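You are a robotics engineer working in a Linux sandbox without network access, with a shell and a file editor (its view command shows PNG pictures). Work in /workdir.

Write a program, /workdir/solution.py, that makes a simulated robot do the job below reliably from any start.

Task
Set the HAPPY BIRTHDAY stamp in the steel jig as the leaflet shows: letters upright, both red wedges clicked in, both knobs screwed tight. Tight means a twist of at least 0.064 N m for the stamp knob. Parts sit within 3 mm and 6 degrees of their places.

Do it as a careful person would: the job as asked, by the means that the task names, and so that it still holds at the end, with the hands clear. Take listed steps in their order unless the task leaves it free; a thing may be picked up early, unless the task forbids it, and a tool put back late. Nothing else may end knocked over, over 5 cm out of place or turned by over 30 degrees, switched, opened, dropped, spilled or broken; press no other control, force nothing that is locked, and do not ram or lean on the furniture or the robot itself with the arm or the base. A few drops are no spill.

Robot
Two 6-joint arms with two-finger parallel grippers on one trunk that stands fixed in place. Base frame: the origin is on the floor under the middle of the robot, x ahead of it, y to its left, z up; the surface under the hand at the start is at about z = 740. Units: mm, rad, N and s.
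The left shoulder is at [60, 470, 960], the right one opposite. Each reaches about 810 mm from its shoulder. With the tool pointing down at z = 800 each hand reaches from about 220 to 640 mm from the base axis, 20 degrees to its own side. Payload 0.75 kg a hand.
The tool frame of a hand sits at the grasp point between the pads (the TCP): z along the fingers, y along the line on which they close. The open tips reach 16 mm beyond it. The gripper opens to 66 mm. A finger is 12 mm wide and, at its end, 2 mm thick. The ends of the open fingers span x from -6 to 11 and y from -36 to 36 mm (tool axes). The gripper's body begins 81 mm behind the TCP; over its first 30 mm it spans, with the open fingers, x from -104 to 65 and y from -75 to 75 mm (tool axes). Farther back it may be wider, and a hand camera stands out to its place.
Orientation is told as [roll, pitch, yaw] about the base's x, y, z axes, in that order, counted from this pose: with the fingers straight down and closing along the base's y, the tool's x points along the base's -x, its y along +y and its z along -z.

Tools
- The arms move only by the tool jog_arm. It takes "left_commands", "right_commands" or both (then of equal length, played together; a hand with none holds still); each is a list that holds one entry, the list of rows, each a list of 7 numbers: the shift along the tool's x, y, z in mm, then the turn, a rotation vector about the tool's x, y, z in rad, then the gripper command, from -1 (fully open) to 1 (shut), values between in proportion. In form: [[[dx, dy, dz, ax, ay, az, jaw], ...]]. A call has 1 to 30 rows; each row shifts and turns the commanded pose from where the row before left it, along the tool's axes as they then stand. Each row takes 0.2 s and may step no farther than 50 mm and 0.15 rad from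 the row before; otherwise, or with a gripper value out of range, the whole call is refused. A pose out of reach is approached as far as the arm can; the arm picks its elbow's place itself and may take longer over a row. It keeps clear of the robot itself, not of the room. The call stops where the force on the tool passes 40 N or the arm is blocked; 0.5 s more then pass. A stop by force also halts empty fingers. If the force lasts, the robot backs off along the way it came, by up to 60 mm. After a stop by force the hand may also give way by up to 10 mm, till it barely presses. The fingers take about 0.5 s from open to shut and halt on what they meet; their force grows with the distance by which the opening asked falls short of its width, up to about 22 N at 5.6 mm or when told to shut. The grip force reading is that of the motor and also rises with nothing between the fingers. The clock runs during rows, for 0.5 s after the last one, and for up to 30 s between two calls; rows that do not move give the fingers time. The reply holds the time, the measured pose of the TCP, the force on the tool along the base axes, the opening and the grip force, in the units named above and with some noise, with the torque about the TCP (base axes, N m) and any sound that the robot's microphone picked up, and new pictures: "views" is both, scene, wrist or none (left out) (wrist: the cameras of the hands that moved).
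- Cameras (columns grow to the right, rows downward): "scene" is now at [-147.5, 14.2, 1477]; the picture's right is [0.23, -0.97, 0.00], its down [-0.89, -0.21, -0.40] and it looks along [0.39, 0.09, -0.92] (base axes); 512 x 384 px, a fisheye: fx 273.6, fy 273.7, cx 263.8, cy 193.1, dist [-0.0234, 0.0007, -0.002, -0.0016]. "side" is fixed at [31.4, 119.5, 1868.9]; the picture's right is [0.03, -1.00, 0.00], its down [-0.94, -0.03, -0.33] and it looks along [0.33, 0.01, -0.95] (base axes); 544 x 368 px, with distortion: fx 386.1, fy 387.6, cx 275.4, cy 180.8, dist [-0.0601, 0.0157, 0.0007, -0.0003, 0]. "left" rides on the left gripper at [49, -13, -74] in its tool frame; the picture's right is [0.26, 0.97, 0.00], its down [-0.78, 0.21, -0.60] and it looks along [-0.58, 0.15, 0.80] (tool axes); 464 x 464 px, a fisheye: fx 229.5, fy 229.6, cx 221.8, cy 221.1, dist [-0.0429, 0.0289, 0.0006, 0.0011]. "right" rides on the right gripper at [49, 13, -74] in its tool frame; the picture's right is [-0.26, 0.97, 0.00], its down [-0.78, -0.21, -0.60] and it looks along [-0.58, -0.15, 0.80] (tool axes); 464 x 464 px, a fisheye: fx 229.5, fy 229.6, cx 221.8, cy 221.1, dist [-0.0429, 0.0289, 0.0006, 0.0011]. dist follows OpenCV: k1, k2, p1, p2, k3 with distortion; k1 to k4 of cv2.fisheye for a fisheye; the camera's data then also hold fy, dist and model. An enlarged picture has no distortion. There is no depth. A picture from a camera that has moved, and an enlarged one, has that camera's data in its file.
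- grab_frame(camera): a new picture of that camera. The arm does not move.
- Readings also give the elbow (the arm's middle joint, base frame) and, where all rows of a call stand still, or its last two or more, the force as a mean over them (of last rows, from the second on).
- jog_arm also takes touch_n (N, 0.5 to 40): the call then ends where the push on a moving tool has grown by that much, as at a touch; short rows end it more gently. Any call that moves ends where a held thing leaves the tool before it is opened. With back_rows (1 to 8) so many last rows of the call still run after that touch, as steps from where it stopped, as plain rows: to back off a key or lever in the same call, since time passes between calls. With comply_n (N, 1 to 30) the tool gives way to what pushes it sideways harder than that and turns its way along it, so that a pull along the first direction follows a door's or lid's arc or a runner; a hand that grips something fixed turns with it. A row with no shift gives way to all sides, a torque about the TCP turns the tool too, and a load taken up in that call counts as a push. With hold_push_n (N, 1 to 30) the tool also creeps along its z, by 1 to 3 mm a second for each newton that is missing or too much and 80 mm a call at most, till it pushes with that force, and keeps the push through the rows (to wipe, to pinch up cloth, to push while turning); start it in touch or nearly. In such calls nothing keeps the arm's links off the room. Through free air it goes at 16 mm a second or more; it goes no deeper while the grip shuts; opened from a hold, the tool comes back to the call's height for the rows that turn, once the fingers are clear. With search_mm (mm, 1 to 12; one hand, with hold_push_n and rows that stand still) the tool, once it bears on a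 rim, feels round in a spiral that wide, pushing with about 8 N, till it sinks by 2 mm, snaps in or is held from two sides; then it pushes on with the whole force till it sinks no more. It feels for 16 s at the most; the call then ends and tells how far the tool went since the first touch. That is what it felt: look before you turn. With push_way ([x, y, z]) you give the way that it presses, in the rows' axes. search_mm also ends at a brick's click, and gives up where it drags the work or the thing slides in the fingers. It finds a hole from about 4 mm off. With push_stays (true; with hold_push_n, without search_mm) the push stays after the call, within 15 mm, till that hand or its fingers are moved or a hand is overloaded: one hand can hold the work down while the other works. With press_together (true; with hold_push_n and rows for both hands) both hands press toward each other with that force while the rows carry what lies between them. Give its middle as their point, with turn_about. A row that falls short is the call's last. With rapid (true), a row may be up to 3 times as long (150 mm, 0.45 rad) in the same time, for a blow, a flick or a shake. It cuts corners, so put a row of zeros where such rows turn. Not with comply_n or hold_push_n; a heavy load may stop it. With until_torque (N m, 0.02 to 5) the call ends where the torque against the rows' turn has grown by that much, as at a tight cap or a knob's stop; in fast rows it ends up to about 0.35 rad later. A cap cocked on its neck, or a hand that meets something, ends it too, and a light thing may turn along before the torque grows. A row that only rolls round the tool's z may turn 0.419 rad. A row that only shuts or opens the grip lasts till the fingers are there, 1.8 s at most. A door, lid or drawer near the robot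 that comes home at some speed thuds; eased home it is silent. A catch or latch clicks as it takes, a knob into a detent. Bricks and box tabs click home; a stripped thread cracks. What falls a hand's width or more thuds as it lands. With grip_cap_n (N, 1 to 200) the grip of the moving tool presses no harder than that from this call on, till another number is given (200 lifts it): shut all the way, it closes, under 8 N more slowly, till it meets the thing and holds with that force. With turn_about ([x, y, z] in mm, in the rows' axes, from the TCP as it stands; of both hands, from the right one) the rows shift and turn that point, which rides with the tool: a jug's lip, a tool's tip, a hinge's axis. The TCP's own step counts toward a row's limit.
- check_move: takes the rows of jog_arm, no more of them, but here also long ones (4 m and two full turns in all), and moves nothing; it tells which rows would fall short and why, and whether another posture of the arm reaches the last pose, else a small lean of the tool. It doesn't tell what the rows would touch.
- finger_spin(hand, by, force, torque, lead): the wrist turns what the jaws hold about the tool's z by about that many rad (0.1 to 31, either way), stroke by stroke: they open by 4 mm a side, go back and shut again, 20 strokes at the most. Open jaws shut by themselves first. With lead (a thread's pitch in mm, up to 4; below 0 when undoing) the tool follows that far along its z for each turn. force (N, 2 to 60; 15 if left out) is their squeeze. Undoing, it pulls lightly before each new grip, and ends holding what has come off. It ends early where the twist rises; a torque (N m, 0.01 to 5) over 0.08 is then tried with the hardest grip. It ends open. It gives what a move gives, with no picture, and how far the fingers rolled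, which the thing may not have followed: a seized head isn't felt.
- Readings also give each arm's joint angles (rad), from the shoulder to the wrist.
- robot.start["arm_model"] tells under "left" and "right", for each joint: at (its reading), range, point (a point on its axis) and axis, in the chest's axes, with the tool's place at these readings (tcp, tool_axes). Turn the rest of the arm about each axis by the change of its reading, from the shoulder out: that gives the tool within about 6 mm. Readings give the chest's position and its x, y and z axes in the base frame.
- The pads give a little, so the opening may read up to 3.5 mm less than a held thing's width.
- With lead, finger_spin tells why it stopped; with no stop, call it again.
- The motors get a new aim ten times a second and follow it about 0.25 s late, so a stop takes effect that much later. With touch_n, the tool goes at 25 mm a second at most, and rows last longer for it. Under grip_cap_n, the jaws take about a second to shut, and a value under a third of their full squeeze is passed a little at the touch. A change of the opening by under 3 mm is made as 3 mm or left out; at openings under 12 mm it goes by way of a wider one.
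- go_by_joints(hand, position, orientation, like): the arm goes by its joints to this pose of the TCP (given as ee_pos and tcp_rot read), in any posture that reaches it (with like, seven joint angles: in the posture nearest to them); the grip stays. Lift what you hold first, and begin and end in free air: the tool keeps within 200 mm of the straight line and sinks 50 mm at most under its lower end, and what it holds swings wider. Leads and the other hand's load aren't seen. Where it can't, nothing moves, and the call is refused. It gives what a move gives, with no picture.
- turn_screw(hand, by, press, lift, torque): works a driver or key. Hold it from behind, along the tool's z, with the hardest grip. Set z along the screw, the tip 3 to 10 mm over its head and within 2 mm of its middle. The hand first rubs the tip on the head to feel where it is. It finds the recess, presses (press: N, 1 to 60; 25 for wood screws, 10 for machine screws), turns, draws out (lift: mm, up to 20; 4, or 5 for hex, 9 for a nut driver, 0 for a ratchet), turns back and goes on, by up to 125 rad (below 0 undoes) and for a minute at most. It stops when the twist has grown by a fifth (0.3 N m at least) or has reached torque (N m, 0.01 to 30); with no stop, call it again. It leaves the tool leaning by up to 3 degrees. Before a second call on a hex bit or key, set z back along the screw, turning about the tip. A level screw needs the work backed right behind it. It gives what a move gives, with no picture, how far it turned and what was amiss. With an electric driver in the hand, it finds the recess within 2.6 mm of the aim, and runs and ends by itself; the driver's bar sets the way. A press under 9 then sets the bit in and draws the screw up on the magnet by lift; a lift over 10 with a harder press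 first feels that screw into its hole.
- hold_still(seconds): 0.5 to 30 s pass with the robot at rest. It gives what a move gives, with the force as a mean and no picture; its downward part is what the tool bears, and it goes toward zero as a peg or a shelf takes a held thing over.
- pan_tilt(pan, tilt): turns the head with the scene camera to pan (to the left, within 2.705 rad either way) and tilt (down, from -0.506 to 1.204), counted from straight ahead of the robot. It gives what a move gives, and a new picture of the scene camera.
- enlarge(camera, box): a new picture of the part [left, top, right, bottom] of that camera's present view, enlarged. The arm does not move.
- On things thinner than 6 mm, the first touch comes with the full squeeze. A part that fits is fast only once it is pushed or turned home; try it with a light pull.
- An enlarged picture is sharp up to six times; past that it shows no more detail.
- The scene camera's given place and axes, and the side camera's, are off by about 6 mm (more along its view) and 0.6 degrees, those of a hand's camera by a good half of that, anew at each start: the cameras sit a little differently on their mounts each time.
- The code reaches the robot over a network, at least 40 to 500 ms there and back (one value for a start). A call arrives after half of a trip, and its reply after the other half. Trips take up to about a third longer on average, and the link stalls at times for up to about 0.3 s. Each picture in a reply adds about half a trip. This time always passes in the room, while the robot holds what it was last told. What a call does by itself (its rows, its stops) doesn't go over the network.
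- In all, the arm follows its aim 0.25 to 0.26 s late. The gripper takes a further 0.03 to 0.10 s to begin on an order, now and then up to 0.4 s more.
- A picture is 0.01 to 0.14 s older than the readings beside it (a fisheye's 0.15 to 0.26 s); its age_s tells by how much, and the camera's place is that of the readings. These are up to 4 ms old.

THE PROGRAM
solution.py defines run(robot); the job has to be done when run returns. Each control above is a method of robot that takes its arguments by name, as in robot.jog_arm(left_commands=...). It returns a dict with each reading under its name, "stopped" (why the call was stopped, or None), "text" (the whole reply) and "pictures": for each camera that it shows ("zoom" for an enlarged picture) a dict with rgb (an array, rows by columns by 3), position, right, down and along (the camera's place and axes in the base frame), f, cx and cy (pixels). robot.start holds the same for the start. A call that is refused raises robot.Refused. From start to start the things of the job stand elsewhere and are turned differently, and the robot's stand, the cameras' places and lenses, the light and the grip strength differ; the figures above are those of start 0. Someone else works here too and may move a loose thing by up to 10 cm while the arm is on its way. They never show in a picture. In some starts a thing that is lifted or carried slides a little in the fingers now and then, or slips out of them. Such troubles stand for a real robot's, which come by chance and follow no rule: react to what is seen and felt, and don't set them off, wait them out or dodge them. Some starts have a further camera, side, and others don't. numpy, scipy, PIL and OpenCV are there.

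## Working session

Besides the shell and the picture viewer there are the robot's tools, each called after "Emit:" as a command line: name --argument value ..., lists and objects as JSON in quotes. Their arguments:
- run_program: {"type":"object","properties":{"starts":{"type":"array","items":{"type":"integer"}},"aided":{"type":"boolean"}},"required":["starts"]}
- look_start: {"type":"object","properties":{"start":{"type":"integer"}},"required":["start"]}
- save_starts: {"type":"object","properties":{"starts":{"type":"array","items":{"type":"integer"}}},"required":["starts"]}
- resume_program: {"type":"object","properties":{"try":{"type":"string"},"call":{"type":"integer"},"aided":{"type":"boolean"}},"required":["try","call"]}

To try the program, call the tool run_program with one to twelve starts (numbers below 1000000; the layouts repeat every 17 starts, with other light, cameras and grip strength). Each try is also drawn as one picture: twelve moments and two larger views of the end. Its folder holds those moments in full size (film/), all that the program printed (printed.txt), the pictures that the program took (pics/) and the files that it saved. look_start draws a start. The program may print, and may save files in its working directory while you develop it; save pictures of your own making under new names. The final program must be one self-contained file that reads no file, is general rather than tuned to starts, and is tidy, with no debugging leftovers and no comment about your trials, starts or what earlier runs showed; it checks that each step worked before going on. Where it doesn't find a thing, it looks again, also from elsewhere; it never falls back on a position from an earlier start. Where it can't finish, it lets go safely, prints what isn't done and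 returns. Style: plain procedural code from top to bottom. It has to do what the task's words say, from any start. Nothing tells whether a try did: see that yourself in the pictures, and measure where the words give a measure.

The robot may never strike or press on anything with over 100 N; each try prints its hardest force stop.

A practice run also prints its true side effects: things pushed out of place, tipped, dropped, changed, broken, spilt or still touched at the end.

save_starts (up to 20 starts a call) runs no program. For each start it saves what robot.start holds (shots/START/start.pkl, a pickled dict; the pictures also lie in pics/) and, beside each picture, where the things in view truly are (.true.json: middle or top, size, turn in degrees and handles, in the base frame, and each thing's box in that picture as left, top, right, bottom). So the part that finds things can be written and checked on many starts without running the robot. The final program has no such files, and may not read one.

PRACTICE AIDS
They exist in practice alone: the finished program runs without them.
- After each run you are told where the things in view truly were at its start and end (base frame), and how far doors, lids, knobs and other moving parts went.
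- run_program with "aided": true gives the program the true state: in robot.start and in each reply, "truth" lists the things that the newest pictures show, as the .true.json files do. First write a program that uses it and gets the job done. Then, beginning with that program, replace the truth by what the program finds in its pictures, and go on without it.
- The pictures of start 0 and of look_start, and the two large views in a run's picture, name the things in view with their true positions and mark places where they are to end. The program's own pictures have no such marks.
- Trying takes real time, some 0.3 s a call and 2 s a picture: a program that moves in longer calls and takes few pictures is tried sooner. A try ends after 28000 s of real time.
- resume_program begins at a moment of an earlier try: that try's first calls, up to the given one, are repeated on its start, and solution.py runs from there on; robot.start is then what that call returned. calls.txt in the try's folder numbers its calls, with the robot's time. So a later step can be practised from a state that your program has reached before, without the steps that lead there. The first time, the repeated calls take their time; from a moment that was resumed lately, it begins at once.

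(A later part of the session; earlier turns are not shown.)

```bash
cd /workdir && cat src/p4_letters.py src/p5_survey.py
```

```text
# ---------------------------------------------------------------- reading a stamp's top

def bar(left, right, low, high):
    return [(left, low), (right, low), (right, high), (left, high)]


def slant(x0, y0, x1, y1, width):
    return [(x0, y0), (x0 + width, y0), (x1 + width, y1), (x1, y1)]


def bowl(right, low, high):
    angles = np.linspace(-np.pi / 2, np.pi / 2, 13)
    r, y = (high - low) / 2, (low + high) / 2
    outer = [(-5, low), *zip(right - r + r * np.cos(angles), y + r * np.sin(angles)), (-5, high)]
    inner = [(-5, low + 2.1), *zip(right - r - 0.6 + (r - 2.1) * np.cos(angles), y + (r - 2.1) * np.sin(angles)),
             (-5, high - 2.1)]
    return outer + inner[::-1]


STEM = bar(-5.3, -2.6, -4.7, 8.2)
GLYPHS = {
    'A': [slant(-6.3, -4.7, -1.6, 8.2, 2.7), slant(3.6, -4.7, -1.1, 8.2, 2.7), bar(-3.5, 3.5, -1.4, 0.6)],
    'B': [STEM, bowl(5.3, 1.0, 8.2), bowl(6.0, -4.7, 3.0)],
    'D': [STEM, bowl(6.1, -4.7, 8.2)],
    'E': [bar(-4.9, -2.2, -4.7, 8.2), bar(-4, 5.2, 6.1, 8.2), bar(-4, 4.6, 0.8, 2.9), bar(-4, 5.5, -4.7, -2.6)],
    'F': [bar(-4.4, -1.7, -4.7, 8.2), bar(-4, 5.1, 6.1, 8.2), bar(-4, 4.8, 0.0, 2.1)],
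    'H': [STEM, bar(2.8, 5.5, -4.7, 8.2), bar(-3, 3, 0.8, 3.1)],
    'I': [bar(-1.35, 1.35, -4.7, 8.2)],
    'K': [STEM, slant(-5.0, 0.2, 3.0, 8.2, 3.1), slant(3.4, -4.7, -2.3, 2.5, 3.2)],
    'L': [bar(-4.4, -1.7, -4.7, 8.2), bar(-4, 5.2, -4.7, -2.6)],
    'P': [bar(-4.9, -2.2, -4.7, 8.2), bowl(5.8, -0.1, 8.2)],
    'R': [STEM, bowl(5.6, 0.2, 8.2), slant(3.4, -4.7, 0.0, 0.8, 3.0)],
    'T': [bar(-5.5, 5.5, 6.1, 8.2), bar(-1.35, 1.35, -4.7, 8.2)],
    'Y': [bar(-1.35, 1.35, -4.7, 0.8), slant(-1.4, 0.6, -5.9, 8.2, 2.8), slant(-1.4, 0.6, 3.1, 8.2, 2.8)],
}
FLOWER = '*'
SIGNS = [*GLYPHS, FLOWER]


def top_pattern(sign):
    """The middle 15 x 19 mm of a stamp's top, a pixel to a mm with y along the rows, centred and normalised."""
    image = np.full((190, 150, 3), 240, np.uint8)
    ring = np.exp(2j * np.pi * np.arange(24) / 24)
    if sign == FLOWER:
        discs = [(petal + 3.1 * ring, (215, 70, 100)) for petal in 4.7 * ring[::4]] + [(2.9 * ring, (245, 190, 70))]
        paints = [(np.c_[disc.real, disc.imag], colour) for disc, colour in discs]
    else:
        paints = [(stroke, (35, 35, 35)) for stroke in GLYPHS[sign]] + [(bar(*np.ravel(RED_LINE)), (200, 50, 55))]
    for polygon, colour in paints:
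        cv2.fillPoly(image, [np.rint(np.array(polygon) * 160 + (1192, 1512)).astype(np.int32)], colour, shift=4)
    image = cv2.resize(cv2.GaussianBlur(image.astype(np.float32), (0, 0), 4), (15, 19), interpolation=cv2.INTER_AREA)
    image -= image.mean((0, 1))
    return image / norm(image)


PATTERNS = {sign: top_pattern(sign) for sign in SIGNS}


def likeness(view, pose, signs, reach):
    """How well each sign matches on a stamp's top, for shifts in y and x of up to reach, a mm apart."""
    x, y = np.meshgrid(np.arange(-2 * reach - 14.5, 2 * reach + 15), np.arange(-2 * reach - 18.5, 2 * reach + 19))
    pixels = project(view, carry(pose, np.stack([x / 2, y / 2, np.full_like(x, STAMP_HEIGHT)], -1)))
    image = cv2.resize(sample(view.rgb, pixels).astype(np.float32), None, fx=0.5, fy=0.5, interpolation=cv2.INTER_AREA)
    return np.array([cv2.matchTemplate(image, PATTERNS[sign], cv2.TM_CCOEFF_NORMED) for sign in signs])


def peak_of(scores):
    """The shift in x and y from the middle of a table of scores to its peak."""
    row, column = np.clip(np.unravel_index(scores.argmax(), scores.shape), 1, len(scores) - 2)
    a, b, c = np.array([scores[row, column - 1:column + 2], scores[row - 1:row + 2, column]]).T
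    nudge = np.clip(0.5 * (a - c) / (a - 2 * b + c - 1e-9), -1, 1)
    return np.array([*((column, row) + nudge - len(scores) // 2), 0])


def read_top(view, pose, reach, step):
    """Read a stamp at turns `step` degrees apart: its sign, its pose, the match, and the lead over other readings."""
    turns = np.arange(0, 360, step) * DEG
    poses = pose @ about(Z, turns)
    scores = np.array([likeness(view, trial, SIGNS, reach) for trial in poses])
    table = scores.max((2, 3))
    turn, sign = np.unravel_index(table.argmax(), table.shape)
    match = table[turn, sign]
    table[(np.cos(turns - turns[turn]) > 0.7) | (SIGNS[sign] == FLOWER), sign] = 0
    return SIGNS[sign], poses[turn] @ rigid(peak_of(scores[turn, sign])), match, match - table.max()


# ---------------------------------------------------------------- the survey by the head camera

RESTING = (2, 2, 0.3, 0.1, 0.1, 5)


def thing_of(kind, pose):
    return Record(kind=kind, pose=pose, sign=None, lead=0.0, set=False, doubtful=False, examined=False)


def middle_of(thing):
    return carry(thing.pose, thing.kind.shape.middle)


def upright(thing):
    return thing.pose[2, 2] > 0.95


def stitch(whole, tiles):
    """One view without distortion from pictures that one camera took from one place."""
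    view = Record(pose=whole.pose, focal=np.array([1000.0, 1000.0]), centre=np.array([900.0, 520.0]), fisheye=None)
    points = origin(view.pose) + 1000 * rays(view, np.stack(np.meshgrid(np.arange(1800), np.arange(900)), -1))
    view.rgb = sample(whole.rgb, project(whole, points))
    depth = np.zeros(points.shape[:2])
    for tile in tiles:
        pixels = project(tile, points)
        inside = np.minimum(pixels, np.array(tile.rgb.shape[1::-1]) - 1 - pixels).min(-1)
        view.rgb[inside > depth] = sample(tile.rgb, pixels)[inside > depth]
        depth = np.maximum(depth, inside)
    return view


def level_grid(xs, ys, height):
    x, y = np.meshgrid(xs, ys, indexing='ij')
    return np.stack([x, y, np.full(x.shape, height)], -1)


def tints_of(rgb):
    """Red and blue against green, whatever the brightness."""
    level = np.log(rgb + 8.0)
    return level[..., ::2] - level[..., 1:2]


def table_tint(views):
    tints = []
    for view in views:
        pixels = project(view, level_grid(range(300, 640, 10), range(-400, 400, 10), TABLE))
        tints.append(tints_of(sample(view.rgb, pixels))[in_picture(view, pixels, 60)])
    return np.median(np.vstack(tints), 0)


def colours_in(view):
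    """Masks of the parts' colours, judged against the table's so that the cast of light and camera drops out."""
    smooth = cv2.GaussianBlur(view.rgb.astype(np.float32), (0, 0), 1)
    red, blue = np.moveaxis(tints_of(smooth) - view.tint, -1, 0)
    hue = np.arctan2(blue - 0.15, red - 0.11) / DEG
    warm = (red > 0.13) & (np.hypot(blue - 0.15, red - 0.11) > 0.15)
    bare, glare = np.hypot(red, blue) < 0.09, smooth[..., 1] > 245
    return {'table': bare, 'teal': red < -0.13, 'red': warm & (hue > -18), 'wood': warm & (hue < -18),
            'brown': warm & (hue < -18) & (hue > -53), 'tan': warm & (hue < -53),
            'grey': np.where(glare, smooth[..., 2] > 225, ~bare & ~warm & (red > 0)), 'glare': glare}


def blobs_in(mask, least):
    """The boxes (left, top, width, height) round a mask's larger blobs, the largest first."""
    mask = cv2.morphologyEx(mask.astype(np.uint8), cv2.MORPH_OPEN, np.ones((3, 3), np.uint8))
    stats = cv2.connectedComponentsWithStats(mask)[2][1:]
    return [row[:4] for row in stats[np.argsort(-stats[:, 4])] if row[4] >= least]


def table_bounds(view):
    """The near right and the far left corner of the table top that the view shows."""
    grid = level_grid(np.arange(150, 1100, 4.0), np.arange(-850, 750, 4.0), TABLE)
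    bare = sample(colours_in(view)['table'].astype(np.uint8), project(view, grid))
    rows, columns = (np.flatnonzero(bare.mean(axis) > 0.2) for axis in (1, 0))
    return grid[rows[0], columns[0], :2], grid[rows[-1], columns[-1], :2]


def silhouette(view, solids, pose, corner=(0, 0), size=None):
    mask = np.zeros(size or view.rgb.shape[:2], np.uint8)
    for solid in solids:
        pixels = np.rint(16 * np.clip(project(view, carry(pose, solid)) - corner, -1e4, 1e4)).astype(np.int32)
        cv2.fillConvexPoly(mask, cv2.convexHull(pixels), 1, shift=4)
    return mask


def best_match(view, evidence, blob, kinds, yaws, rests=None):
    """The kind and resting pose that explain most of the picture at a blob, and how well they agree with it.

    Evidence has one layer for the part's colour and one for a stamp's top: 1 for, -1 against, 0 where unknown.
    """
    centre = blob[:2] + blob[2:] / 2
    best, most = (None, None, 0.0), 0.0
    for kind in kinds:
        for rest in kind.rests[:rests]:
            height = TABLE + carry(rest, kind.shape.middle)[2]
            spot = on_level(view, centre, height)
            half = int(kind.radius * view.focal[0] / ((spot - origin(view.pose)) @ view.pose[:3, 2])) + 8
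            span = np.maximum(blob[2:] // 2, 10)
            areas = [cv2.getRectSubPix(layer, tuple(2 * (span + half) + 1), tuple(centre)) for layer in evidence]
            for pose in rigid(spot - (height - TABLE) * Z, np.multiply.outer(yaws, Z)) @ rest:
                window = centre - half, (2 * half + 1, 2 * half + 1)
                body = silhouette(view, kind.shape.solids, pose, *window).astype(np.float32)
                shows_top = kind.name == 'stamp' and carry(inv(pose), origin(view.pose))[2] > STAMP_HEIGHT
                top = silhouette(view, [kind.shape.solids[0][1::2]] * int(shows_top), pose, *window).astype(np.float32)
                scores = sum(cv2.matchTemplate(area, pattern, cv2.TM_CCORR)
                             for area, pattern in zip(areas, (body - top, top)) if pattern.any())
                _, score, _, at = cv2.minMaxLoc(scores)
                if score > most:
                    shift = on_level(view, centre + at - span, height) - spot
                    best, most = (kind, rigid(shift) @ pose, score / body.sum()), score
    return best


def find_all(view, colours, free, kinds, least, step, most=99, legible=False):
    """The things of these kinds in the free part of a view, which is left smaller by them.

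    With legible, only stamps that stand and can be read are taken.
    """
    found, tried = [], set()
    seeds = colours[kinds[0].colour]
    own = colours['wood'] if kinds[0].colour in ('tan', 'brown') else seeds
    votes = [np.where(own, 1, np.where(colours['glare'] | colours['teal'], 0, -1)), np.where(own | colours['table'], -1, 1)]
    while len(found) < most:
        blobs = [blob for blob in blobs_in(seeds & free, least) if tuple(blob) not in tried]
        if not blobs:
            break
        tried.add(tuple(blobs[0]))
        evidence = [np.where(free, layer, -0.2).astype(np.float32) for layer in votes]
        kind, pose, score = best_match(view, evidence, blobs[0], kinds, np.arange(0, 360, step) * DEG, legible or None)
        thing = thing_of(kind, pose)
        if score > 0.35 and (kind.name == 'stamp' and identify(view, thing, 8, 10) or not legible):
            turns = range(0, 180, 30) if thing.sign == FLOWER else (0,)
            fits = [fit([view], thing.kind.shape, thing.pose @ about(Z, turn * DEG), RESTING) for turn in turns]
            thing.pose, share = max(fits, key=lambda result: result[1])
            if share > 0.4 or kind is not JIG:
                claim(view, free, thing)
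                found.append(thing)
    return found


def claim(view, free, thing):
    free &= cv2.dilate(silhouette(view, thing.kind.shape.solids, thing.pose), np.ones((3, 3), np.uint8)) == 0


def identify(view, stamp, reach, step):
    """Read a stamp's top if the view shows it, and keep the reading if it is the clearest so far."""
    if unit(carry(inv(stamp.pose), origin(view.pose)) - STAMP_HEIGHT * Z)[2] < 0.25:
        return False
    sign, pose, match, lead = read_top(view, stamp.pose, reach, step)
    if match > 0.72 and lead * match > stamp.lead:
        stamp.sign, stamp.lead, stamp.pose = sign, lead * match, pose
        stamp.kind = FLOWER_STAMP if sign == FLOWER else LETTER_STAMP
    return match > 0.72


def find_leaflet(view, colours):
    """The leaflet, by the teal drawing on it."""
    teal = ndimage.binary_closing(ndimage.binary_opening(colours['teal'], iterations=2), iterations=5)
    outlines = cv2.findContours(teal.astype(np.uint8), cv2.RETR_EXTERNAL, cv2.CHAIN_APPROX_SIMPLE)[0]
    for hull in sorted(map(cv2.convexHull, outlines), key=cv2.contourArea)[:-3:-1]:
        evidence = cv2.fillConvexPoly(np.full(teal.shape, -1, np.float32), hull, 1)
        _, pose, score = best_match(view, [evidence], np.array(cv2.boundingRect(hull)), [DRAWING],
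                                    np.arange(-120, -59, 3) * DEG)
        if score > 0.6:
            return thing_of(LEAFLET, fit([view], DRAWING.shape, pose, (6, 6, 1, 0.2, 0.2, 2))[0])
    raise Trouble('the leaflet is not found')


def survey(view, bounds, known):
    """All things that a view shows on the table, apart from those that are known."""
    colours, (low, high) = colours_in(view), bounds
    free = silhouette(view, [block(*zip(low + 3, high - 3), (TABLE,))], np.eye(4)) > 0
    kinds = [thing.kind for thing in known]
    things = [] if LEAFLET in kinds else [find_leaflet(view, colours)]
    for thing in known + things:
        if thing.kind not in (JIG, FRAME):
            claim(view, free, thing)
    if FRAME not in kinds:
        for frame in find_all(view, colours, free, [FRAME], 2000, 6, 1):
            arrows = carry(frame.pose, level_grid((-81, -80, -79, 79, 80, 81), (-22, -20, 20, 22), FRAME_HEIGHT))
            shine = sample(view.rgb, project(view, arrows))[..., 0]
            if shine[:3].mean() > shine[3:].mean():
                frame.pose = frame.pose @ about(Z, np.pi)
            things.append(frame)
    things += find_all(view, colours, free, [WEDGE], 150, 12)
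    things += find_all(view, colours, free, [KNOB], 150, 12)
    for legible in (True, False):
        things += find_all(view, colours, free, STAMPS, 80, 20, legible=legible)
    if JIG not in kinds:
        for jig in find_all(view, colours, free, [JIG], 8000, 6, 1):
            jig.pose = jig.pose @ JIG.twins[int(jig.pose[1, 0] > 0)]
            things.append(jig)
    return things
```

```bash
cd /workdir && cat src/p6_arms.py src/p7_clearance.py src/p8_calibration.py
```

```text
# ---------------------------------------------------------------- moving an arm

JOINT_LOW = np.array([-2.0, -1.5, 0.47, -2.9, 0.2, -2.9])
JOINT_HIGH = np.array([2.0, 1.2, 2.9, 2.9, 2.05, 2.9])
SAG = np.array([0, -8, 0, 2, -2, 0]) * 1e-3
LEAST_STEP = np.array([1, 1, 1.5, 3, 3, 3]) * 1e-3
STIFFNESS = np.array([43, 265, 227, 10, 37, 10]) * 1e3
WIDE_OPEN = 66.0


def read_tool(reply, name):
    return rigid(reply[name + '_ee_pos'], Rotation.from_euler('xyz', reply[name + '_tcp_rot']).as_rotvec()) @ DOWN


def arm_of(start, name):
    """An arm's state. Joints and tool are the true ones, as far as its errors are calibrated."""
    lens = view_of(start['pictures'][name])
    mount = inv(read_tool(start, name)) @ lens.pose
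    shoulder = np.array([60.0, 470 * SIDES[name], 960])
    arm = Record(name=name, side=SIDES[name], lens=lens, nominal_shoulder=shoulder, shoulder=shoulder,
                 nominal_mount=mount, mount=mount, offsets=np.zeros(6), lean=np.zeros(6), push=0.0,
                 opening=WIDE_OPEN, width=WIDE_OPEN, load=None, hold=None, parked=False, tint=None)
    locate(arm, read_tool(start, name))
    arm.goal = arm.tool
    return arm


def read_joints(arm, read):
    return joints_for(Record(shoulder=arm.nominal_shoulder), read)


def locate(arm, read):
    arm.read = read
    arm.joints = read_joints(arm, read) + arm.offsets
    arm.tool = tool_at(arm, arm.joints)
    if arm.load:
        arm.load.pose = arm.tool @ arm.hold


def note(cell, reply):
    cell.clicks += any(sound in str(reply.get('heard')) for sound in ('snap', 'click'))
    for arm in cell.arms:
        arm.width = reply[arm.name + '_width']
        locate(arm, read_tool(reply, arm.name))
    return reply


def jog(cell, arm, steps, **options):
    """Play rows of six numbers with the arm's present opening."""
    rows = [[*map(float, step), 1 - 2 * float(arm.opening) / WIDE_OPEN] for step in steps]
    arm.parked = False
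    for first in range(0, len(rows), 30):
        reply = note(cell, cell.robot.jog_arm(**{arm.name + '_commands': [rows[first:first + 30]]}, **options))
        if reply['stopped']:
            arm.lean, arm.push, arm.goal = -SAG / play_at(arm.joints), 0.0, arm.tool
            if not options:
                raise Trouble(f"the {arm.name} arm was stopped: {reply['stopped']}")
            break
    return reply


def play_at(joints):
    """How far each joint's aim has to go back before friction lets the joint follow."""
    return (np.array([3.5, 30, 10, 5, 7, 5]) + np.multiply.outer(joints[..., 1], [0, 13, 0, 0, 0, 0])) * 1e-3


def give_at(arm, joints):
    """How far each joint's aim has to go on for the fingertips to push down with one newton."""
    nudged = carry(tool_at(arm, joints[:, None] + 1e-4 * np.eye(6)), FINGERTIP)
    return (carry(tool_at(arm, joints), FINGERTIP)[:, 2:] - nudged[..., 2]) / 1e-4 / STIFFNESS


def follow(cell, arm, path, lead=0.5, push=0.0, **options):
    """Move along a path of joint angles from its first on, and come to push down by so many newtons on the way.

    Each aim leads its joint by a share of the play, in the direction in which the joint goes.
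    """
    if not np.isfinite(path).all() or (np.abs(np.diff(path, axis=0)) > 1).any():
        raise Trouble(f'a move is out of the {arm.name} arm\'s reach')
    leans = [arm.lean]
    for step in np.diff(path, axis=0):
        leans.append(np.clip(leans[-1] + step / LEAST_STEP, -lead, lead))
    pushes = arm.push + np.clip(push - arm.push, *np.outer((-3, 3), np.arange(len(path))))[:, None]
    aims = tool_at(arm, path - arm.offsets + SAG + leans * play_at(path) + pushes * give_at(arm, path))
    steps = []
    for change in inv(aims[:-1]) @ aims[1:]:
        count = int(max(norm(origin(change)) / 49, norm(turn_of(change)) / 0.149)) + 1
        turn = turn_of(change) / count
        steps += [[*carry(rigid(turn=-k * turn), origin(change) / count), *turn] for k in range(count)]
    arm.lean, arm.push, arm.goal = leans[-1], pushes[-1, 0], tool_at(arm, path[-1])
    return jog(cell, arm, steps + [np.zeros(6)] * 2, **options)


def line(start, end, stride):
    """Poses along a straight way, at most a stride apart; a degree of turn counts as three mm."""
    shift, turn = origin(end) - origin(start), turn_of(end @ inv(start))
    shares = np.linspace(0, 1, 2 + int(max(norm(shift), 3 * norm(turn) / DEG) / stride))[1:, None]
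    return rigid(origin(start) + shares * shift, shares * turn) @ rigid(-origin(start)) @ start


def glide(cell, arm, *tools, stride=8.0, touching=False, **options):
    """Move in straight lines: from where the tool is or, while it is touching something, from its last goal."""
    start = arm.goal if touching else arm.tool
    ways = [line(*ends, stride) for ends in zip((start, *tools), tools)]
    return follow(cell, arm, joints_for(arm, np.vstack([start[None], *ways])), **options)


def ease(cell, arm):
    """Take the push off a hand that bears on something."""
    follow(cell, arm, np.linspace(joints_for(arm, arm.goal), arm.joints, 2 + int(arm.push / 3)), lead=0)


def miss(arm, tool, point=FINGERTIP):
    return carry(tool, point) - carry(arm.tool, point)


def settle(cell, arm, tool, tolerance, point=FINGERTIP):
    """Glide to a pose, and correct till a point of the tool is within a tolerance of it that grows after some tries."""
    for extra in 0.3 * np.maximum(np.arange(-3, 7), 0):
        reply = glide(cell, arm, tool)
        if norm(miss(arm, tool, point)) < tolerance + extra or reply[arm.name + '_ft_force'][2] > 14:
            break
    if norm(miss(arm, tool, point)) > tolerance + 2:
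        raise Trouble(f'the {arm.name} hand does not get where it is sent')


def feel_round(cell, arm, tool, radius):
    """Take a hand that bears on something once round a level circle."""
    glide(cell, arm, *rigid(carry(about(Z, np.arange(9) * np.pi / 4), radius * X)) @ tool, tool, touching=True)


def set_jaws(cell, arm, opening):
    arm.opening = opening
    jog(cell, arm, np.zeros((4, 6)))


def raised(pose, height):
    return rigid(np.multiply.outer(height, Z)) @ pose


# ---------------------------------------------------------------- keeping clear of things

def hand_balls(arm, opening):
    """Balls (x, y, z, radius) that cover a hand, in the tool's axes."""
    balls = [(55, -14 * arm.side, -83, 16), (35, 0, -102, 19), (-82, 0, -122, 31), (-45, 0, -112, 25),
             (0, 0, -135, 48), (0, 0, -175, 42), (0, 0, -205, 48)] + [(0, y, -97, 24) for y in range(-60, 61, 20)]
    for s in (-1, 1):
        for share in (0.02, 0.1, 0.2, 0.32, 0.46, 0.62, 0.8, 1):
            (left, right), (inner, outer), z = (tip + share * np.subtract(root, tip) for tip, root in FINGER)
            radius, y = (outer - inner) / 2, s * (opening + inner + outer) / 2
            balls += [(x, y, z, radius) for x in np.linspace(left + 0.6 * radius, right - 0.6 * radius, 4)]
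        balls += [(x, s * (opening / 2 + 12), z, 13) for x in (-9, 16) for z in (-34, -50, -66)]
    return np.array(balls)


def load_balls(kind, hold):
    points = kind.shape.points[::len(kind.shape.points) // 80]
    return np.c_[carry(hold, points), np.zeros(len(points))]


def boxes_of(things):
    return [(thing.pose @ place, half, rounding) for thing in things for place, half, rounding in thing.kind.boxes]


def obstacles(cell, *but):
    """Boxes (pose, half sizes, rounding) for table, walls, the robot's deck, the next table and the things."""
    (_, right), (back, left) = cell.bounds
    room = [((0, -2000, 0), (2000, 2000, TABLE)), ((0, -2000, 0), (2000, right, 2000)),
            ((back, -2000, 0), (2000, 2000, 2000)), ((-500, -700, 0), (182, 700, 835)), ((0, left, 0), (2000, 2000, 860))]
    return ([(rigid(np.add(low, high) / 2), np.subtract(high, low) / 2, 0.0) for low, high in room]
            + boxes_of([thing for thing in cell.things if thing not in but]))


def clearance(poses, balls, boxes, enough):
    """For each pose, the gap between balls that ride on it and the nearest box, up to what is enough."""
    gaps = np.full(len(poses), float(enough))
    centres = carry(poses, balls[:, :3]).reshape(-1, 3)
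    radii, owners = np.tile(balls[:, 3], len(poses)), np.repeat(np.arange(len(poses)), len(balls))
    low, high = (np.ascontiguousarray(centres.T + s * (radii + enough)) for s in (-1, 1))
    for pose, half, rounding in boxes if len(poses) else ():
        middle, extent = origin(pose)[:, None], np.abs(pose[:3, :3]) @ half[:, None]
        near = np.flatnonzero(((low < middle + extent) & (high > middle - extent)).all(0))
        beyond = np.abs((centres[near] - origin(pose)) @ pose[:3, :3]) - half + rounding
        distance = norm(np.maximum(beyond, 0), axis=1) + np.minimum(beyond.max(1), 0) - rounding
        np.minimum.at(gaps, owners[near], distance - radii[near])
    return gaps


FOREARM_BALLS = np.array([(0, 0, z, 45) for z in range(0, 300, 50)], float)


def arm_clearance(arm, joints, opening, boxes, enough, load=np.zeros((0, 4))):
    _, forearm, tool = links(arm, joints)
    return np.minimum(clearance(tool, np.vstack([hand_balls(arm, opening), load]), boxes, enough),
                      clearance(forearm, FOREARM_BALLS, boxes, enough))


def strain(joints):
    """A cost that grows as a joint nears the end of its range, and is infinite beyond it."""
    slack = np.nan_to_num(np.minimum(joints - JOINT_LOW, JOINT_HIGH - joints), nan=-1).min(-1)
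    return np.where(slack > 0, np.exp(-slack / 0.12), np.inf)


def sweep(arm, start, end):
    """Joint angles evenly on the way from one set to another, a row apart.

    An arm that is nearly straight goes slowly, because its joints' friction then reads as a large force.
    """
    tools = tool_at(arm, np.linspace(start, end, 11))
    changes = inv(tools[:-1]) @ tools[1:]
    rows = 10 * max(norm(origin(changes), axis=1).max() / 36, norm(turn_of(changes), axis=1).max() / 0.135)
    rows = max(rows, np.abs(end - start).max() / 0.25) * np.interp(min(start[2], end[2]), (0.9, 1.3), (3, 1))
    return np.linspace(start, end, 2 + int(rows))[1:]


def parking(arm):
    return joints_for(arm, rigid((250, 480 * arm.side, 1000)) @ DOWN)


def travel(cell, arm, tool):
    """Go to a pose through free air, in an arc as high as it takes. The other arm is parked first."""
    goal, start = joints_for(arm, tool), arm.joints
    if not np.isfinite(goal).all():
        raise Trouble(f'a place is out of the {arm.name} arm\'s reach')
    if np.abs(goal - parking(arm)).max() > 0.01:
        park(cell, *[other for other in cell.arms if other is not arm])
    boxes = obstacles(cell, arm.load)
    load = load_balls(arm.load.kind, arm.hold) if arm.load else np.zeros((0, 4))
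    opening = max(arm.opening, arm.width)
    ends = arm_clearance(arm, np.array([start, goal]), opening, boxes, 25, load)
    best = (-np.inf, None)
    for middle, lift in itertools.product(([], [parking(arm)]), (0.05, 0.12, 0.22, 0.35)):
        up = np.array([0, -lift, 0, 0, 0, 0])
        stops = [start, start + up, *middle, goal + up, goal]
        legs = [sweep(arm, *leg) for leg in zip(stops, stops[1:])]
        gaps = [arm_clearance(arm, leg, opening, boxes, 25, load).min() for leg in legs]
        room = min(gaps[0] - (ends[0] - 25), *gaps[1:-1], gaps[-1] - (ends[1] - 25))
        best = max(best, (room, legs), key=lambda route: route[0])
        if room > 22:
            break
    if best[0] < 8:
        raise Trouble(f'the {arm.name} arm has no free way')
    follow(cell, arm, np.vstack([start, *best[1]]))


def park(cell, *arms):
    for arm in arms:
        if not arm.parked:
            travel(cell, arm, tool_at(arm, parking(arm)))
            arm.parked = True


# ---------------------------------------------------------------- taking pictures

def enlarged(cell, camera, view, points):
    """An enlarged picture of the part of a camera's whole view that holds these points."""
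    pixels, size = project(view, points), np.array(view.rgb.shape[1::-1])
    low, high = np.clip(pixels.min(0), 0, size - 40), np.clip(pixels.max(0), 40, size)
    box = [int(value) for value in (*low, *np.maximum(high, low + 40))]
    return view_of(cell.robot.enlarge(camera=camera, box=box)['pictures']['zoom'])


def head_view(cell):
    """A sharp view of the whole table, with the arms out of the way."""
    park(cell, *cell.arms)
    whole = view_of(cell.robot.grab_frame(camera='scene')['pictures']['scene'])
    tiles = [enlarged(cell, 'scene', whole, block((x - 155, x + 155), (y - 180, y + 180), (TABLE,)))
             for x in (350, 640) for y in (300, -40, -380)]
    view = stitch(whole, tiles)
    view.pose = cell.head_error @ view.pose
    view.tint = table_tint([view])
    return view


def hand_view(cell, arm, points):
    """An enlarged view of these points by a hand's camera, with the camera's true pose."""
    arm.lens.pose = arm.tool @ arm.mount
    nominal = arm.read @ arm.nominal_mount
    view = enlarged(cell, arm.name, arm.lens, points)
    locate(arm, rigid(origin(view.pose) - origin(nominal)) @ arm.read)
    view.pose, view.tint = arm.lens.pose @ inv(nominal) @ view.pose, arm.tint
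    return view


def around(centre, reach):
    return centre + reach * np.vstack([np.eye(3), -np.eye(3)])


# ---------------------------------------------------------------- calibration

def finger_outline(opening):
    """A model of the open fingers' outline as the hand's camera sees it."""
    (tip_xs, root_xs), (tip_ys, root_ys), (tip_z, root_z) = FINGER
    points, ways = [], []
    for s in (-1, 1):
        inner, outer, inner_root, outer_root = s * (opening / 2 + np.array([*tip_ys, *root_ys]))
        back = np.array([tip_xs[0], inner, tip_z])
        for a, b, count in ((back, (tip_xs[1], inner, tip_z), 12), (back, (root_xs[0], inner_root, root_z), 20),
                            (np.array([tip_xs[1], outer, tip_z]), (16.1, outer_root, root_z), 20)):
            points += list(np.linspace(a, b, count + 2)[1:-1])
            ways += [unit(b - a)] * count
    facing = np.tile(unit(X - Z), (len(points), 1))
    return Record(faces=[], points=np.array(points), ways=np.array(ways), first=facing, second=facing,
                  sharp=np.ones(len(points), bool), middle=np.array([48.0, 0, -74]))


def finger_sightings(arm, shots):
    """The open fingers' tips in the tool's axes, and the directions in which the hand's camera sees them."""
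    views = [Record(**{**vars(view), 'pose': arm.mount}) for view, _ in shots]
    tool, share = fit(views, finger_outline(arm.width), np.eye(4), (3, 1.5, 1.5, 0.3, 0.3, 0.3), arm.mount)
    points = block(FINGER[0][0], (-arm.width / 2, arm.width / 2), FINGER[2][:1])[:4 * (share > 0.7)]
    return points, unit(carry(inv(arm.mount) @ tool, points))


def calibration_tour(cell, arm, marks, count):
    """Joint angles as unlike as can be, well clear of everything, from which the hand sees several marks."""
    random = np.random.default_rng(1).uniform
    places = random((260, -40, 845), (620, 520, 930), (3000, 3)) * (1, arm.side, 1)
    spin, lean, roll = random((0, 0, 0), (360, 50, 360), (3000, 3)).T * DEG
    joints = joints_for(arm, rigid(places) @ about(Z, spin) @ about(Y, lean) @ about(Z, roll) @ DOWN)
    joints = joints[strain(joints) < 0.5]
    cameras = tool_at(arm, joints) @ arm.mount
    sights = marks - origin(cameras)[:, None]
    ahead = (unit(sights) * cameras[:, None, :3, 2]).sum(2)
    shown = ((norm(sights, axis=2) < 330) & (ahead > 0.68) & (unit(sights)[..., 2] < -0.5)).sum(1)
    free = arm_clearance(arm, joints, WIDE_OPEN, obstacles(cell), 60) > 55
    joints = joints[free & (shown >= min(4, np.sort(shown * free)[-8 * count]))]
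    scaled, chosen = joints / joints.std(0), [0]
    while len(chosen) < count:
        chosen.append(norm(scaled[:, None] - scaled[chosen], axis=2).min(1).argmax())
    tour = [arm.joints]
    while chosen:
        tour.append(joints[chosen.pop(np.abs(joints[chosen] - tour[-1]).max(1).argmin())])
    return tour[1:]


def sightings(view, stamps, reach):
    """Which of the stamps' tops a view shows, and in which directions of the camera's own axes."""
    numbers, ways = [], []
    for number, stamp in enumerate(stamps):
        top = carry(stamp.pose, STAMP_HEIGHT * Z)
        sight = top - origin(view.pose)
        if in_picture(view, project(view, top), 15) and norm(sight) < 1.6 * view.focal[0] and unit(sight)[2] < -0.4:
            scores = likeness(view, stamp.pose, [stamp.sign], reach)[0]
            if scores[1:-1, 1:-1].max() >= max(scores.max(), 0.72):
                numbers.append(number)
                ways.append(unit(carry(inv(view.pose) @ stamp.pose, peak_of(scores) + STAMP_HEIGHT * Z)))
    return np.array(numbers, int), np.reshape(ways, (-1, 3))


HEAD_SPREAD = np.array([7, 7, 9, 0.012, 0.012, 0.012])
ARM_SPREAD = np.array([0.015] * 3 + [0.05] * 3 + [3, 3, 6] + [0.008] * 3 + [3, 1.5, 0.7])


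def adjust(cell, head, shots, fingers, stamps, reach):
    """Find the head camera's pose, the arms' errors and the stamps' places that best agree with the pictures.

    An arm's errors are its joint offsets, its camera's pose on the mount and the shift of its shoulder.
    Returns the smaller of the two arms' counts of sightings that agree with the result.
    """
    nominal = inv(cell.head_error) @ head.pose
    tops = np.array([carry(stamp.pose, STAMP_HEIGHT * Z) for stamp in stamps])
    from_head, from_hands = sightings(head, stamps, 4), []
    for arm, taken in zip(cell.arms, shots):
        rows = []
        for shot, (view, joints) in enumerate(taken):
            view.pose = tool_at(arm, joints + arm.offsets) @ arm.mount
            rows += [(shot, number, *way) for number, way in zip(*sightings(view, stamps, reach))]
        rows = np.reshape(rows, (-1, 5))
        from_hands.append((np.array([joints for _, joints in taken]), *rows[:, :2].T.astype(int), rows[:, 2:]))

    def unpack(x):
        arms = [Record(offsets=values[:6], mount=arm.nominal_mount @ rigid(values[6:9], values[9:12]),
                       shoulder=arm.nominal_shoulder + values[12:])
                for arm, values in zip(cell.arms, x[6:36].reshape(2, -1) * ARM_SPREAD)]
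        shifts = np.c_[30 * x[36:].reshape(-1, 2), np.zeros(len(stamps))]
        return nominal @ rigid(*(x[:6] * HEAD_SPREAD).reshape(2, 3)), arms, shifts

    def errors(x):
        camera, arms, shifts = unpack(x)
        parts = [(unit(carry(inv(camera), (tops + shifts)[from_head[0]])) - from_head[1]) / 0.0004]
        for arm, (joints, shot, number, ways) in zip(arms, from_hands):
            back = inv(tool_at(arm, joints + arm.offsets) @ arm.mount)[shot]
            parts.append((unit(carry(back, (tops + shifts)[number, None])[:, 0]) - ways) / 0.0015)
        return parts + [(unit(carry(inv(arm.mount), points)) - ways) / 0.001 for arm, (points, ways) in zip(arms, fingers)]

    x = np.zeros(36 + 2 * len(stamps))
    for scale in (30, 8, 3, 1.5):
        for _ in range(2):
            weights = [1 / np.hypot(1, norm(part, axis=1, keepdims=True) / scale) for part in errors(x)]
            x = least_squares(lambda y: np.r_[np.vstack([w * e for w, e in zip(weights, errors(y))]).ravel(), y],
                              x, max_nfev=3).x
    head.pose, arms, shifts = unpack(x)
    cell.head_error = head.pose @ inv(nominal)
    for arm, found in zip(cell.arms, arms):
        vars(arm).update(vars(found))
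        locate(arm, arm.read)
    for stamp, shift in zip(stamps, shifts):
        stamp.pose = rigid(shift) @ stamp.pose
    return min((norm(part, axis=1) < 3).sum() for part in errors(x)[1:3])


def calibrate(cell):
    """Let both hands look at the stamps from many sides, and work out where cameras and tools truly are."""
    note(cell, cell.robot.pan_tilt(pan=0.0, tilt=0.87))
    head = head_view(cell)
    cell.bounds = table_bounds(head)
    cell.things = survey(head, cell.bounds, [])
    stamps = [thing for thing in cell.things if thing.sign and upright(thing)]
    if len(stamps) < 8:
        raise Trouble('too few stamps can be read to calibrate by')
    marks = np.array([carry(stamp.pose, STAMP_HEIGHT * Z) for stamp in stamps])
    shots = []
    for arm in cell.arms:
        shots.append([])
        for joints in calibration_tour(cell, arm, marks, 12):
            travel(cell, arm, tool_at(arm, joints))
            view = view_of(cell.robot.grab_frame(camera=arm.name)['pictures'][arm.name])
            shots[-1].append((view, read_joints(arm, view.pose @ inv(arm.nominal_mount))))
        arm.tint = table_tint([view for view, _ in shots[-1]])
    adjust(cell, head, shots, [], stamps, 50)
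    for reach in (12, 4):
        fingers = [finger_sightings(arm, taken) for arm, taken in zip(cell.arms, shots)]
        agreeing = adjust(cell, head, shots, fingers, stamps, reach)
    if agreeing < 25:
        raise Trouble('the calibration does not agree with the pictures')
    park(cell, *cell.arms)
    cell.bounds, cell.things = table_bounds(head), []
```

```bash
cd /workdir && cat src/p9_plan.py src/pa_skills.py
```

```text
# ---------------------------------------------------------------- planning how to get a part to its place

JAW_GAP = 4.5
MOVE_COST = 2.0


def hover(tool):
    """The pose above a grasp at which the fingertips clear everything on the table."""
    return raised(tool, np.maximum(TABLE + 60 - carry(tool, FINGERTIP)[..., 2], 25))


def grasp_costs(arm, kind, poses, boxes, gap):
    """The cost of each grasp of a part at each of these poses: by reach alone, or with boxes by room as well."""
    slopes = np.einsum('...i,gij->...gj', poses[..., 2, :3], kind.grasps[:, :3, :3])
    usable = np.nonzero((slopes[..., 2] < -np.cos(58 * DEG)) & (np.abs(slopes[..., 1]) < 0.52))
    tools, widths = poses[usable[:-1]] @ kind.grasps[usable[-1]], kind.widths[usable[-1]]
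    joints = joints_for(arm, tools)
    cost = 2 * strain(joints) + 1.5 * (1 + tools[:, 2, 2]) + 4 * np.abs(tools[:, 2, 1])
    for width in np.unique(widths[np.isfinite(cost)]) if boxes else ():
        chosen = np.flatnonzero(np.isfinite(cost) & (widths == width))
        above = joints_for(arm, hover(tools[chosen]))
        fine = np.isfinite(strain(above)) & (np.abs(above - joints[chosen]).max(1) < 0.6)
        gaps = np.zeros(len(chosen))
        gaps[fine] = np.minimum(arm_clearance(arm, joints[chosen[fine]], width + 2 * gap, boxes, 15),
                                arm_clearance(arm, above[fine], WIDE_OPEN, boxes, 20) - 5)
        cost[chosen] += np.where(gaps > 1, 4 * np.exp(-gaps / 2.5), np.inf)
    costs = np.full(slopes.shape[:-1], np.inf, np.float32)
    costs[usable] = cost
    return costs


def hold_costs(cell, kind, poses, boxes=None, gap=JAW_GAP):
    """Costs by pose, twin and hold. A hold is an arm with a grasp in which the fingers touch with their tips alone."""
    snug = np.zeros(len(kind.grasps))
    for width in np.unique(kind.widths):
        room = clearance(kind.grasps[kind.widths == width], hand_balls(cell.arms[1], width + 4), kind.boxes, 5)
        snug[kind.widths == width] = np.where(room > 1, 0, np.inf)
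    return np.concatenate([grasp_costs(arm, kind, poses[:, None] @ kind.twins, boxes, gap) + snug.astype(np.float32)
                           for arm in cell.arms], 2)


def pick_costs(cell, thing, boxes):
    """The ways to take a part up: costs by skew, twin and hold, and for each skew the part's pose and the jaws' gap.

    The jaws may close somewhat askew on a part that is hard to reach, which turns it square to them.
    """
    ways = []
    for skew in np.array([0] if thing.kind is FRAME else [0, -10, 10, -20, 20, -28, 28]) * DEG:
        if not ways or ways[0][0].min() > 2:
            pose, gap = rigid(middle_of(thing), skew * Z) @ rigid(-middle_of(thing)) @ thing.pose, JAW_GAP + 12 * abs(skew)
            ways.append((hold_costs(cell, thing.kind, pose[None], boxes, gap)[0] + 9 * abs(skew), pose, gap))
    return [np.array(column) for column in zip(*ways)]


def stages_for(cell, thing, rests=None):
    """Some free places on the table where a part can be put down to be gripped anew, and a cost for each."""
    (_, right), (back, left) = cell.bounds
    taken = np.ones((500, 800), np.uint8)
    taken[110:int(back / 2), int(right / 2) + 400:int(left / 2) + 400] = 0
    for pose, half, _ in boxes_of([other for other in cell.things if other is not thing]):
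        corners = carry(pose, block(*zip(-half, half)))[:, 1::-1] / 2 + (400, 0)
        cv2.fillConvexPoly(taken, cv2.convexHull(np.rint(corners).astype(np.int32)), 1)
    room = 2 * ndimage.distance_transform_edt(1 - taken).astype(np.float32)
    random, count = cell.random, 12000
    places = rigid(random.uniform((240, -560, TABLE), (600, 420, TABLE), (count, 3)),
                   np.multiply.outer(random.uniform(0, 2 * np.pi, count), Z))
    rests = np.array(rests or thing.kind.rests[:-1] or thing.kind.rests)
    chosen = random.integers(0, len(rests), count)
    poses = places @ rests[chosen]
    gaps = sample(room, carry(poses, load_balls(thing.kind, np.eye(4))[:, :3])[..., 1::-1] / 2 + (400, 0)).min(1)
    costs = (np.where(gaps > 8, 2 * np.exp(-gaps / 20), np.inf) + 0.5 * (chosen > 0)
             + norm(origin(places)[:, :2] - (320, -60), axis=1) / 500)
    order = np.argsort(costs + random.uniform(0, 6, count))[:2400 // max(len(thing.kind.twins), 8)]
    order = order[np.isfinite(costs[order])]
    return poses[order], costs[order]


def cheapest_chain(costs, tolls, ends):
    """The cost of the cheapest way from the first state to one of the last few, and its (hold, next state) moves.

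    Costs are by state and by hold; a move needs one hold at both of its ends.
    """
    reached = np.where(np.arange(len(costs)) == 0, 0, np.inf)
    layers, best = [], (np.inf, [])
    while len(layers) < 4 and reached.min() + MOVE_COST < best[0]:
        picks = reached[:, None] + costs
        places = picks.min(0) + costs
        layers.append((picks.argmin(0), places.argmin(1)))
        reached = places.min(1) + tolls + MOVE_COST
        state = len(costs) - ends + reached[-ends:].argmin()
        if reached[state] < best[0]:
            best = (reached[state], [])
            for sources, holds in layers[::-1]:
                best[1].insert(0, (holds[state], state))
                state = sources[holds[state]]
        reached[0] = reached[-ends:] = np.inf
    return best


def plan_move(cell, thing, goal=None, extra=0.0):
    """The first move of the best way to get a part to its goal, or else to any free place; None if there is none.

    Extra is a further cost at the goal for each arm and grasp. In the move, `approach` is the tool's pose in the
    part's axes before the jaws close, `grasp` the same after, and `target` the pose to put the part in.
    """
    kind, others = thing.kind, obstacles(cell, thing)
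    picks, sources, gaps = pick_costs(cell, thing, others)
    picks += cell.random.uniform(0, max(cell.failures - 1, 0), picks.shape[-1] // 6).repeat(6)
    poses, tolls, total, chain = np.zeros((0, 4, 4)), np.zeros(1), np.inf, []
    costs = np.zeros((0, *picks.shape[1:]), np.float32)
    if goal is not None:
        poses, tolls = goal[None], np.zeros(2)
        costs = hold_costs(cell, kind, poses, others) + np.float32(np.ravel(extra))
        total, chain = cheapest_chain(np.vstack([picks.min((0, 1)), costs.min(1)]), tolls, 1)
    if total > 2 * MOVE_COST + 2.5 and np.isfinite(picks).any():
        stages, fees = stages_for(cell, thing)
        ends, checked = len(poses) or len(stages), {len(stages)}
        poses, tolls = np.vstack([stages, poses]), np.insert(tolls, 1, fees)
        costs = np.vstack([hold_costs(cell, kind, stages), costs])
        least = np.vstack([picks.min((0, 1)), costs.min(1)])
        while ends:
            total, chain = cheapest_chain(least, tolls, ends)
            doubtful = [state - 1 for _, state in chain if state - 1 not in checked]
            if not doubtful:
                break
            costs[doubtful] = hold_costs(cell, kind, poses[doubtful], others)
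            least[1:][doubtful] = costs[doubtful].min(1)
            least[1:][np.setdiff1d(range(len(poses)), [*checked, *doubtful])] += 0.1
            checked.update(doubtful)
    if not chain:
        return None
    hold, state = chain[0]
    side, number = divmod(hold, len(kind.grasps))
    skew, twin = divmod(picks[..., hold].argmin(), len(kind.twins))
    return Record(thing=thing, arm=cell.arms[side], grasp=kind.grasps[number], width=kind.widths[number],
                  gap=gaps[skew], last=len(chain) == 1, cost=total,
                  approach=inv(thing.pose) @ sources[skew] @ kind.twins[twin] @ kind.grasps[number],
                  target=poses[state - 1] @ kind.twins[costs[state - 1, :, hold].argmin()])


# ---------------------------------------------------------------- measuring with a hand's camera

def finger_solids(side):
    (tip_xs, root_xs), (tip_ys, root_ys), (tip_z, root_z) = FINGER
    root = block(root_xs, side * np.array(root_ys), (root_z,))
    return [np.vstack([root, end]) for end in (block(tip_xs, side * np.array(tip_ys), (tip_z,)),
                                               block((-22, 33), (9 * side, 26 * side), (-62,)))]


FINGER_FACES = {side: [faces_of(solid) for solid in finger_solids(side)] for side in (-1, 1)}
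ON_TABLE = (3, 3, 1, 0.4, 0.4, 5)
IN_HAND = (2, 0.4, 2, 0.7, 5, 0.7)


def apart(thing, other):
    return norm(middle_of(thing) - middle_of(other))


def end_for_end(thing):
    middle = thing.kind.shape.middle
    return thing.pose @ rigid(middle, np.pi * X) @ rigid(-middle)


def screens_near(cell, thing):
    return [(faces, other.pose, 0.3) for other in cell.things for faces in other.kind.shape.faces
            if other is not thing and not other.doubtful
            and apart(thing, other) < thing.kind.radius + other.kind.radius + 40]


def measure(cell, arm, view, thing, spread, axes=None):
    """Fit a thing's pose in a hand's view. Keeps it and returns the share of edges found if that is enough, else 0."""
    screens = [(faces, arm.tool @ rigid(side * arm.width / 2 * Y), 0.7)
               for side, solids in FINGER_FACES.items() for faces in solids]
    pose, share = fit([view], thing.kind.shape, thing.pose, spread, axes, screens + screens_near(cell, thing))
    if share < 0.4:
        return 0.0
    thing.pose = pose
    if thing is arm.load:
        arm.hold = inv(arm.tool) @ pose
    return share


def view_on(cell, arm, thing):
    return hand_view(cell, arm, around(middle_of(thing), min(thing.kind.radius + 18, 90)))


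def misread(view, thing):
    """Whether a view shows a stamp to have another sign, or to be turned another way, than it was taken to."""
    seen = thing_of(thing.kind, thing.pose)
    if thing.sign is None or not identify(view, seen, 2, 90) or seen.lead < 0.03:
        return False
    return seen.sign != thing.sign or (seen.sign != FLOWER and seen.pose[:3, 0] @ thing.pose[:3, 0] < 0.5)


def doubt(thing, reason):
    """Mark a part as one to be looked for anew, and give the trouble that this is."""
    thing.set, thing.doubtful, thing.examined = False, True, False
    return Trouble(f'the {thing.kind.name} {reason}')


def confirm(cell, arm, thing):
    """Measure a part before it is gripped, and make sure that it lies as the plan took it to."""
    view = view_on(cell, arm, thing)
    spread = np.multiply(ON_TABLE, (1, 1, 1, 1, 1, 0.3) if thing.kind is FRAME else 1)
    share = measure(cell, arm, view, thing, spread)
    if thing.kind is WEDGE and not thing.examined:
        pose, thing.pose = thing.pose, end_for_end(thing)
        reversed_share, red = measure(cell, arm, view, thing, spread), colours_in(view)['red']
        first, second = (silhouette(view, WEDGE.shape.solids, trial) > 0 for trial in (pose, thing.pose))
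        if reversed_share > max(share + 2 * ((second != red).sum() - (first != red).sum()) / first.sum(), 0.6):
            thing.examined = True
            raise Trouble('the wedge lies the other way round')
        thing.pose = pose
    if share < (0.4 if thing.examined else 0.55) or misread(view, thing):
        raise doubt(thing, 'is not as it was seen')


def see_load(cell, arm, view):
    """Measure how the hand holds its load."""
    spread = np.multiply(IN_HAND, (1, 1, 1, 1, 0.4, 1) if arm.load.kind is FRAME else 1)
    share = 0.0
    for width in (1, 3):
        before = arm.hold
        found = measure(cell, arm, view, arm.load, width * spread, arm.tool)
        arm.hold, share = (arm.hold, found) if found > share + 0.1 else (before, share)
        arm.load.pose = arm.tool @ arm.hold
        if share > 0.8:
            break
    return share


def check_load(cell, arm, view=None):
    if arm.width < 8:
        raise Trouble(f'the {arm.load.kind.name} has slipped out of the fingers')
    if not see_load(cell, arm, view or view_on(cell, arm, arm.load)):
        raise Trouble(f'the {arm.load.kind.name} is not seen between the fingers')


def slants():
    """Many turns of a hand that points more or less down."""
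    spin, lean, roll = np.random.default_rng(2).uniform(0, (360, 60, 360), (2500, 3)).T * DEG
    return about(Z, spin) @ about(Y, lean) @ about(Z, roll) @ DOWN


def go_to_best(cell, tools, costs):
    """Take an open hand to the cheapest of these poses that has room to spare. Returns its arm and the pose."""
    choices = []
    for arm in cell.arms:
        joints = joints_for(arm, tools)
        totals = costs + strain(joints) + 0.3 * arm.parked
        best = [k for k in np.argsort(totals)[:300] if np.isfinite(totals[k])]
        gaps = arm_clearance(arm, joints[best], WIDE_OPEN, obstacles(cell), 13)
        choices += [(totals[k], arm, tools[k]) for k, gap in zip(best, gaps) if gap > 12]
    if not choices:
        raise Trouble('no hand can get to a place')
    _, arm, tool = min(choices, key=lambda choice: choice[0])
    arm.opening = WIDE_OPEN
    travel(cell, arm, tool)
    return arm, tool


def look_at(cell, point, way, distance, reach):
    """A view of what is within reach of a point, by a hand that is a distance off and sees it from about this way."""
    tools = rigid(point) @ slants() @ rigid(-distance * Z)
    sights = unit(carry(tools, (49, 0, -74)) - point)
    arm, _ = go_to_best(cell, tools, 4 * norm(sights - unit(way), axis=1))
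    return hand_view(cell, arm, around(point, reach))


# ---------------------------------------------------------------- picking up and putting down

def take(cell, move):
    """Look at a part from above it, grip it and lift it."""
    arm, thing = move.arm, move.thing
    arm.opening = WIDE_OPEN
    travel(cell, arm, hover(thing.pose @ move.approach))
    confirm(cell, arm, thing)
    tool = thing.pose @ move.approach
    lift = max(TABLE + 3 - carry(tool, block(FINGER[0][0], (-15, 15), FINGER[2][:1]))[:, 2].min(), 0)
    tool = raised(tool, lift)
    thing.examined = False
    set_jaws(cell, arm, min(move.width + 2 * move.gap, WIDE_OPEN))
    glide(cell, arm, hover(tool), raised(tool, 18))
    settle(cell, arm, raised(tool, 9), 2.0)
    settle(cell, arm, tool, 1.3)
    set_jaws(cell, arm, 0.0)
    if not -4.5 < arm.width - move.width < move.gap:
        raise doubt(thing, 'is not between the fingers')
    arm.load, arm.hold = thing, rigid(-lift * tool[2, :3]) @ inv(move.grasp)
    glide(cell, arm, hover(tool))
    check_load(cell, arm)


def rise(cell, arm):
    """Lift a hand that is low down straight up, as far as the arm can."""
    if carry(arm.goal, FINGERTIP)[2] < TABLE + 70:
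        way = line(arm.goal, hover(arm.goal), 8)
        glide(cell, arm, *way[np.isfinite(joints_for(arm, way)).all(1)][-1:], touching=True)


def let_go(cell, arm, gap=JAW_GAP):
    """Open the jaws and lift the hand clear."""
    ease(cell, arm)
    arm.load = None
    set_jaws(cell, arm, min(arm.width + 2 + 2 * gap, WIDE_OPEN) if arm.opening == 0 else arm.opening)
    rise(cell, arm)
    set_jaws(cell, arm, WIDE_OPEN)


def check_room(cell, arm, pose):
    """Make sure that the hand, as it now holds its load, can put it in a pose."""
    joints = joints_for(arm, (pose @ inv(arm.hold))[None])
    if not np.isfinite(joints).all() or arm_clearance(arm, joints, arm.width + 6, obstacles(cell, arm.load), 1) < -1.5:
        raise Trouble(f'the {arm.load.kind.name} has shifted too far in the fingers')


def set_down(cell, arm, target):
    thing, tool = arm.load, target @ inv(arm.hold)
    glide(cell, arm, hover(tool), raised(tool, 8))
    settle(cell, arm, raised(tool, 3), 2.0)
    glide(cell, arm, raised(tool, -2))
    let_go(cell, arm)
    thing.pose = target


def put_down(cell, arm, target):
    travel(cell, arm, hover(target @ inv(arm.hold)))
    check_load(cell, arm)
    check_room(cell, arm, target)
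    set_down(cell, arm, target)


def put_aside(cell, arm):
    """Put the load down at any free place, however it is held."""
    thing = arm.load
    see_load(cell, arm, view_on(cell, arm, thing))
    as_held = Record(grasps=inv(arm.hold)[None], widths=np.array([arm.width + 1]))
    for rests in (None, [resting(thing.kind.shape, thing.pose)]):
        stages, fees = stages_for(cell, thing, rests)
        poses = stages[:, None] @ thing.kind.twins
        costs = grasp_costs(arm, as_held, poses, obstacles(cell, thing), JAW_GAP)[..., 0] + fees[:, None]
        if np.isfinite(costs).any():
            target = poses.reshape(-1, 4, 4)[costs.argmin()]
            travel(cell, arm, hover(target @ inv(arm.hold)))
            return set_down(cell, arm, target)
    raise Trouble(f'there is no place to put the {thing.kind.name} down')


def free_hands(cell):
    """After a trouble, leave both hands empty, open and clear of things."""
    for arm in cell.arms:
        if arm.load:
            ease(cell, arm)
            rise(cell, arm)
            if arm.width > 8:
                put_aside(cell, arm)
            else:
                cell.things.remove(arm.load)
        if arm.opening < WIDE_OPEN:
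            let_go(cell, arm)


def make_room(cell, thing):
    """Move the loose neighbour away that most hinders the gripping of a part."""
    def hindrance(other):
        freed = np.isfinite(pick_costs(cell, thing, obstacles(cell, thing, other))[0]).any()
        return apart(thing, other) + 150 * (other.sign in cell.homes) + 200 * (not freed)

    near = [other for other in loose(cell) if other is not thing and not other.doubtful and apart(thing, other) < 150]
    if np.isfinite(pick_costs(cell, thing, obstacles(cell, thing, *near))[0]).any():
        for other in sorted(near, key=hindrance):
            move = plan_move(cell, other)
            if move:
                cell.shifted.add(other.sign)
                take(cell, move)
                return put_down(cell, move.arm, move.target)
    raise doubt(thing, 'cannot be reached')


def bring(cell, parts, goal=None, extra=0.0):
    """Get the handiest of some parts into the hand that can put it in a goal, or else in any free place.

    It goes by way of the table if need be. Returns that arm and the pose to put the part in.
    """
    for _ in range(7):
        moves = [move for move in (plan_move(cell, thing, goal, extra) for thing in parts) if move]
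        if not moves:
            make_room(cell, parts[0])
            continue
        move = min(moves, key=lambda move: move.cost)
        take(cell, move)
        if move.last:
            return move.arm, move.target
        put_down(cell, move.arm, move.target)
        parts = [move.thing]
    raise Trouble(f'there is no way to bring the {parts[0].kind.name}')
```

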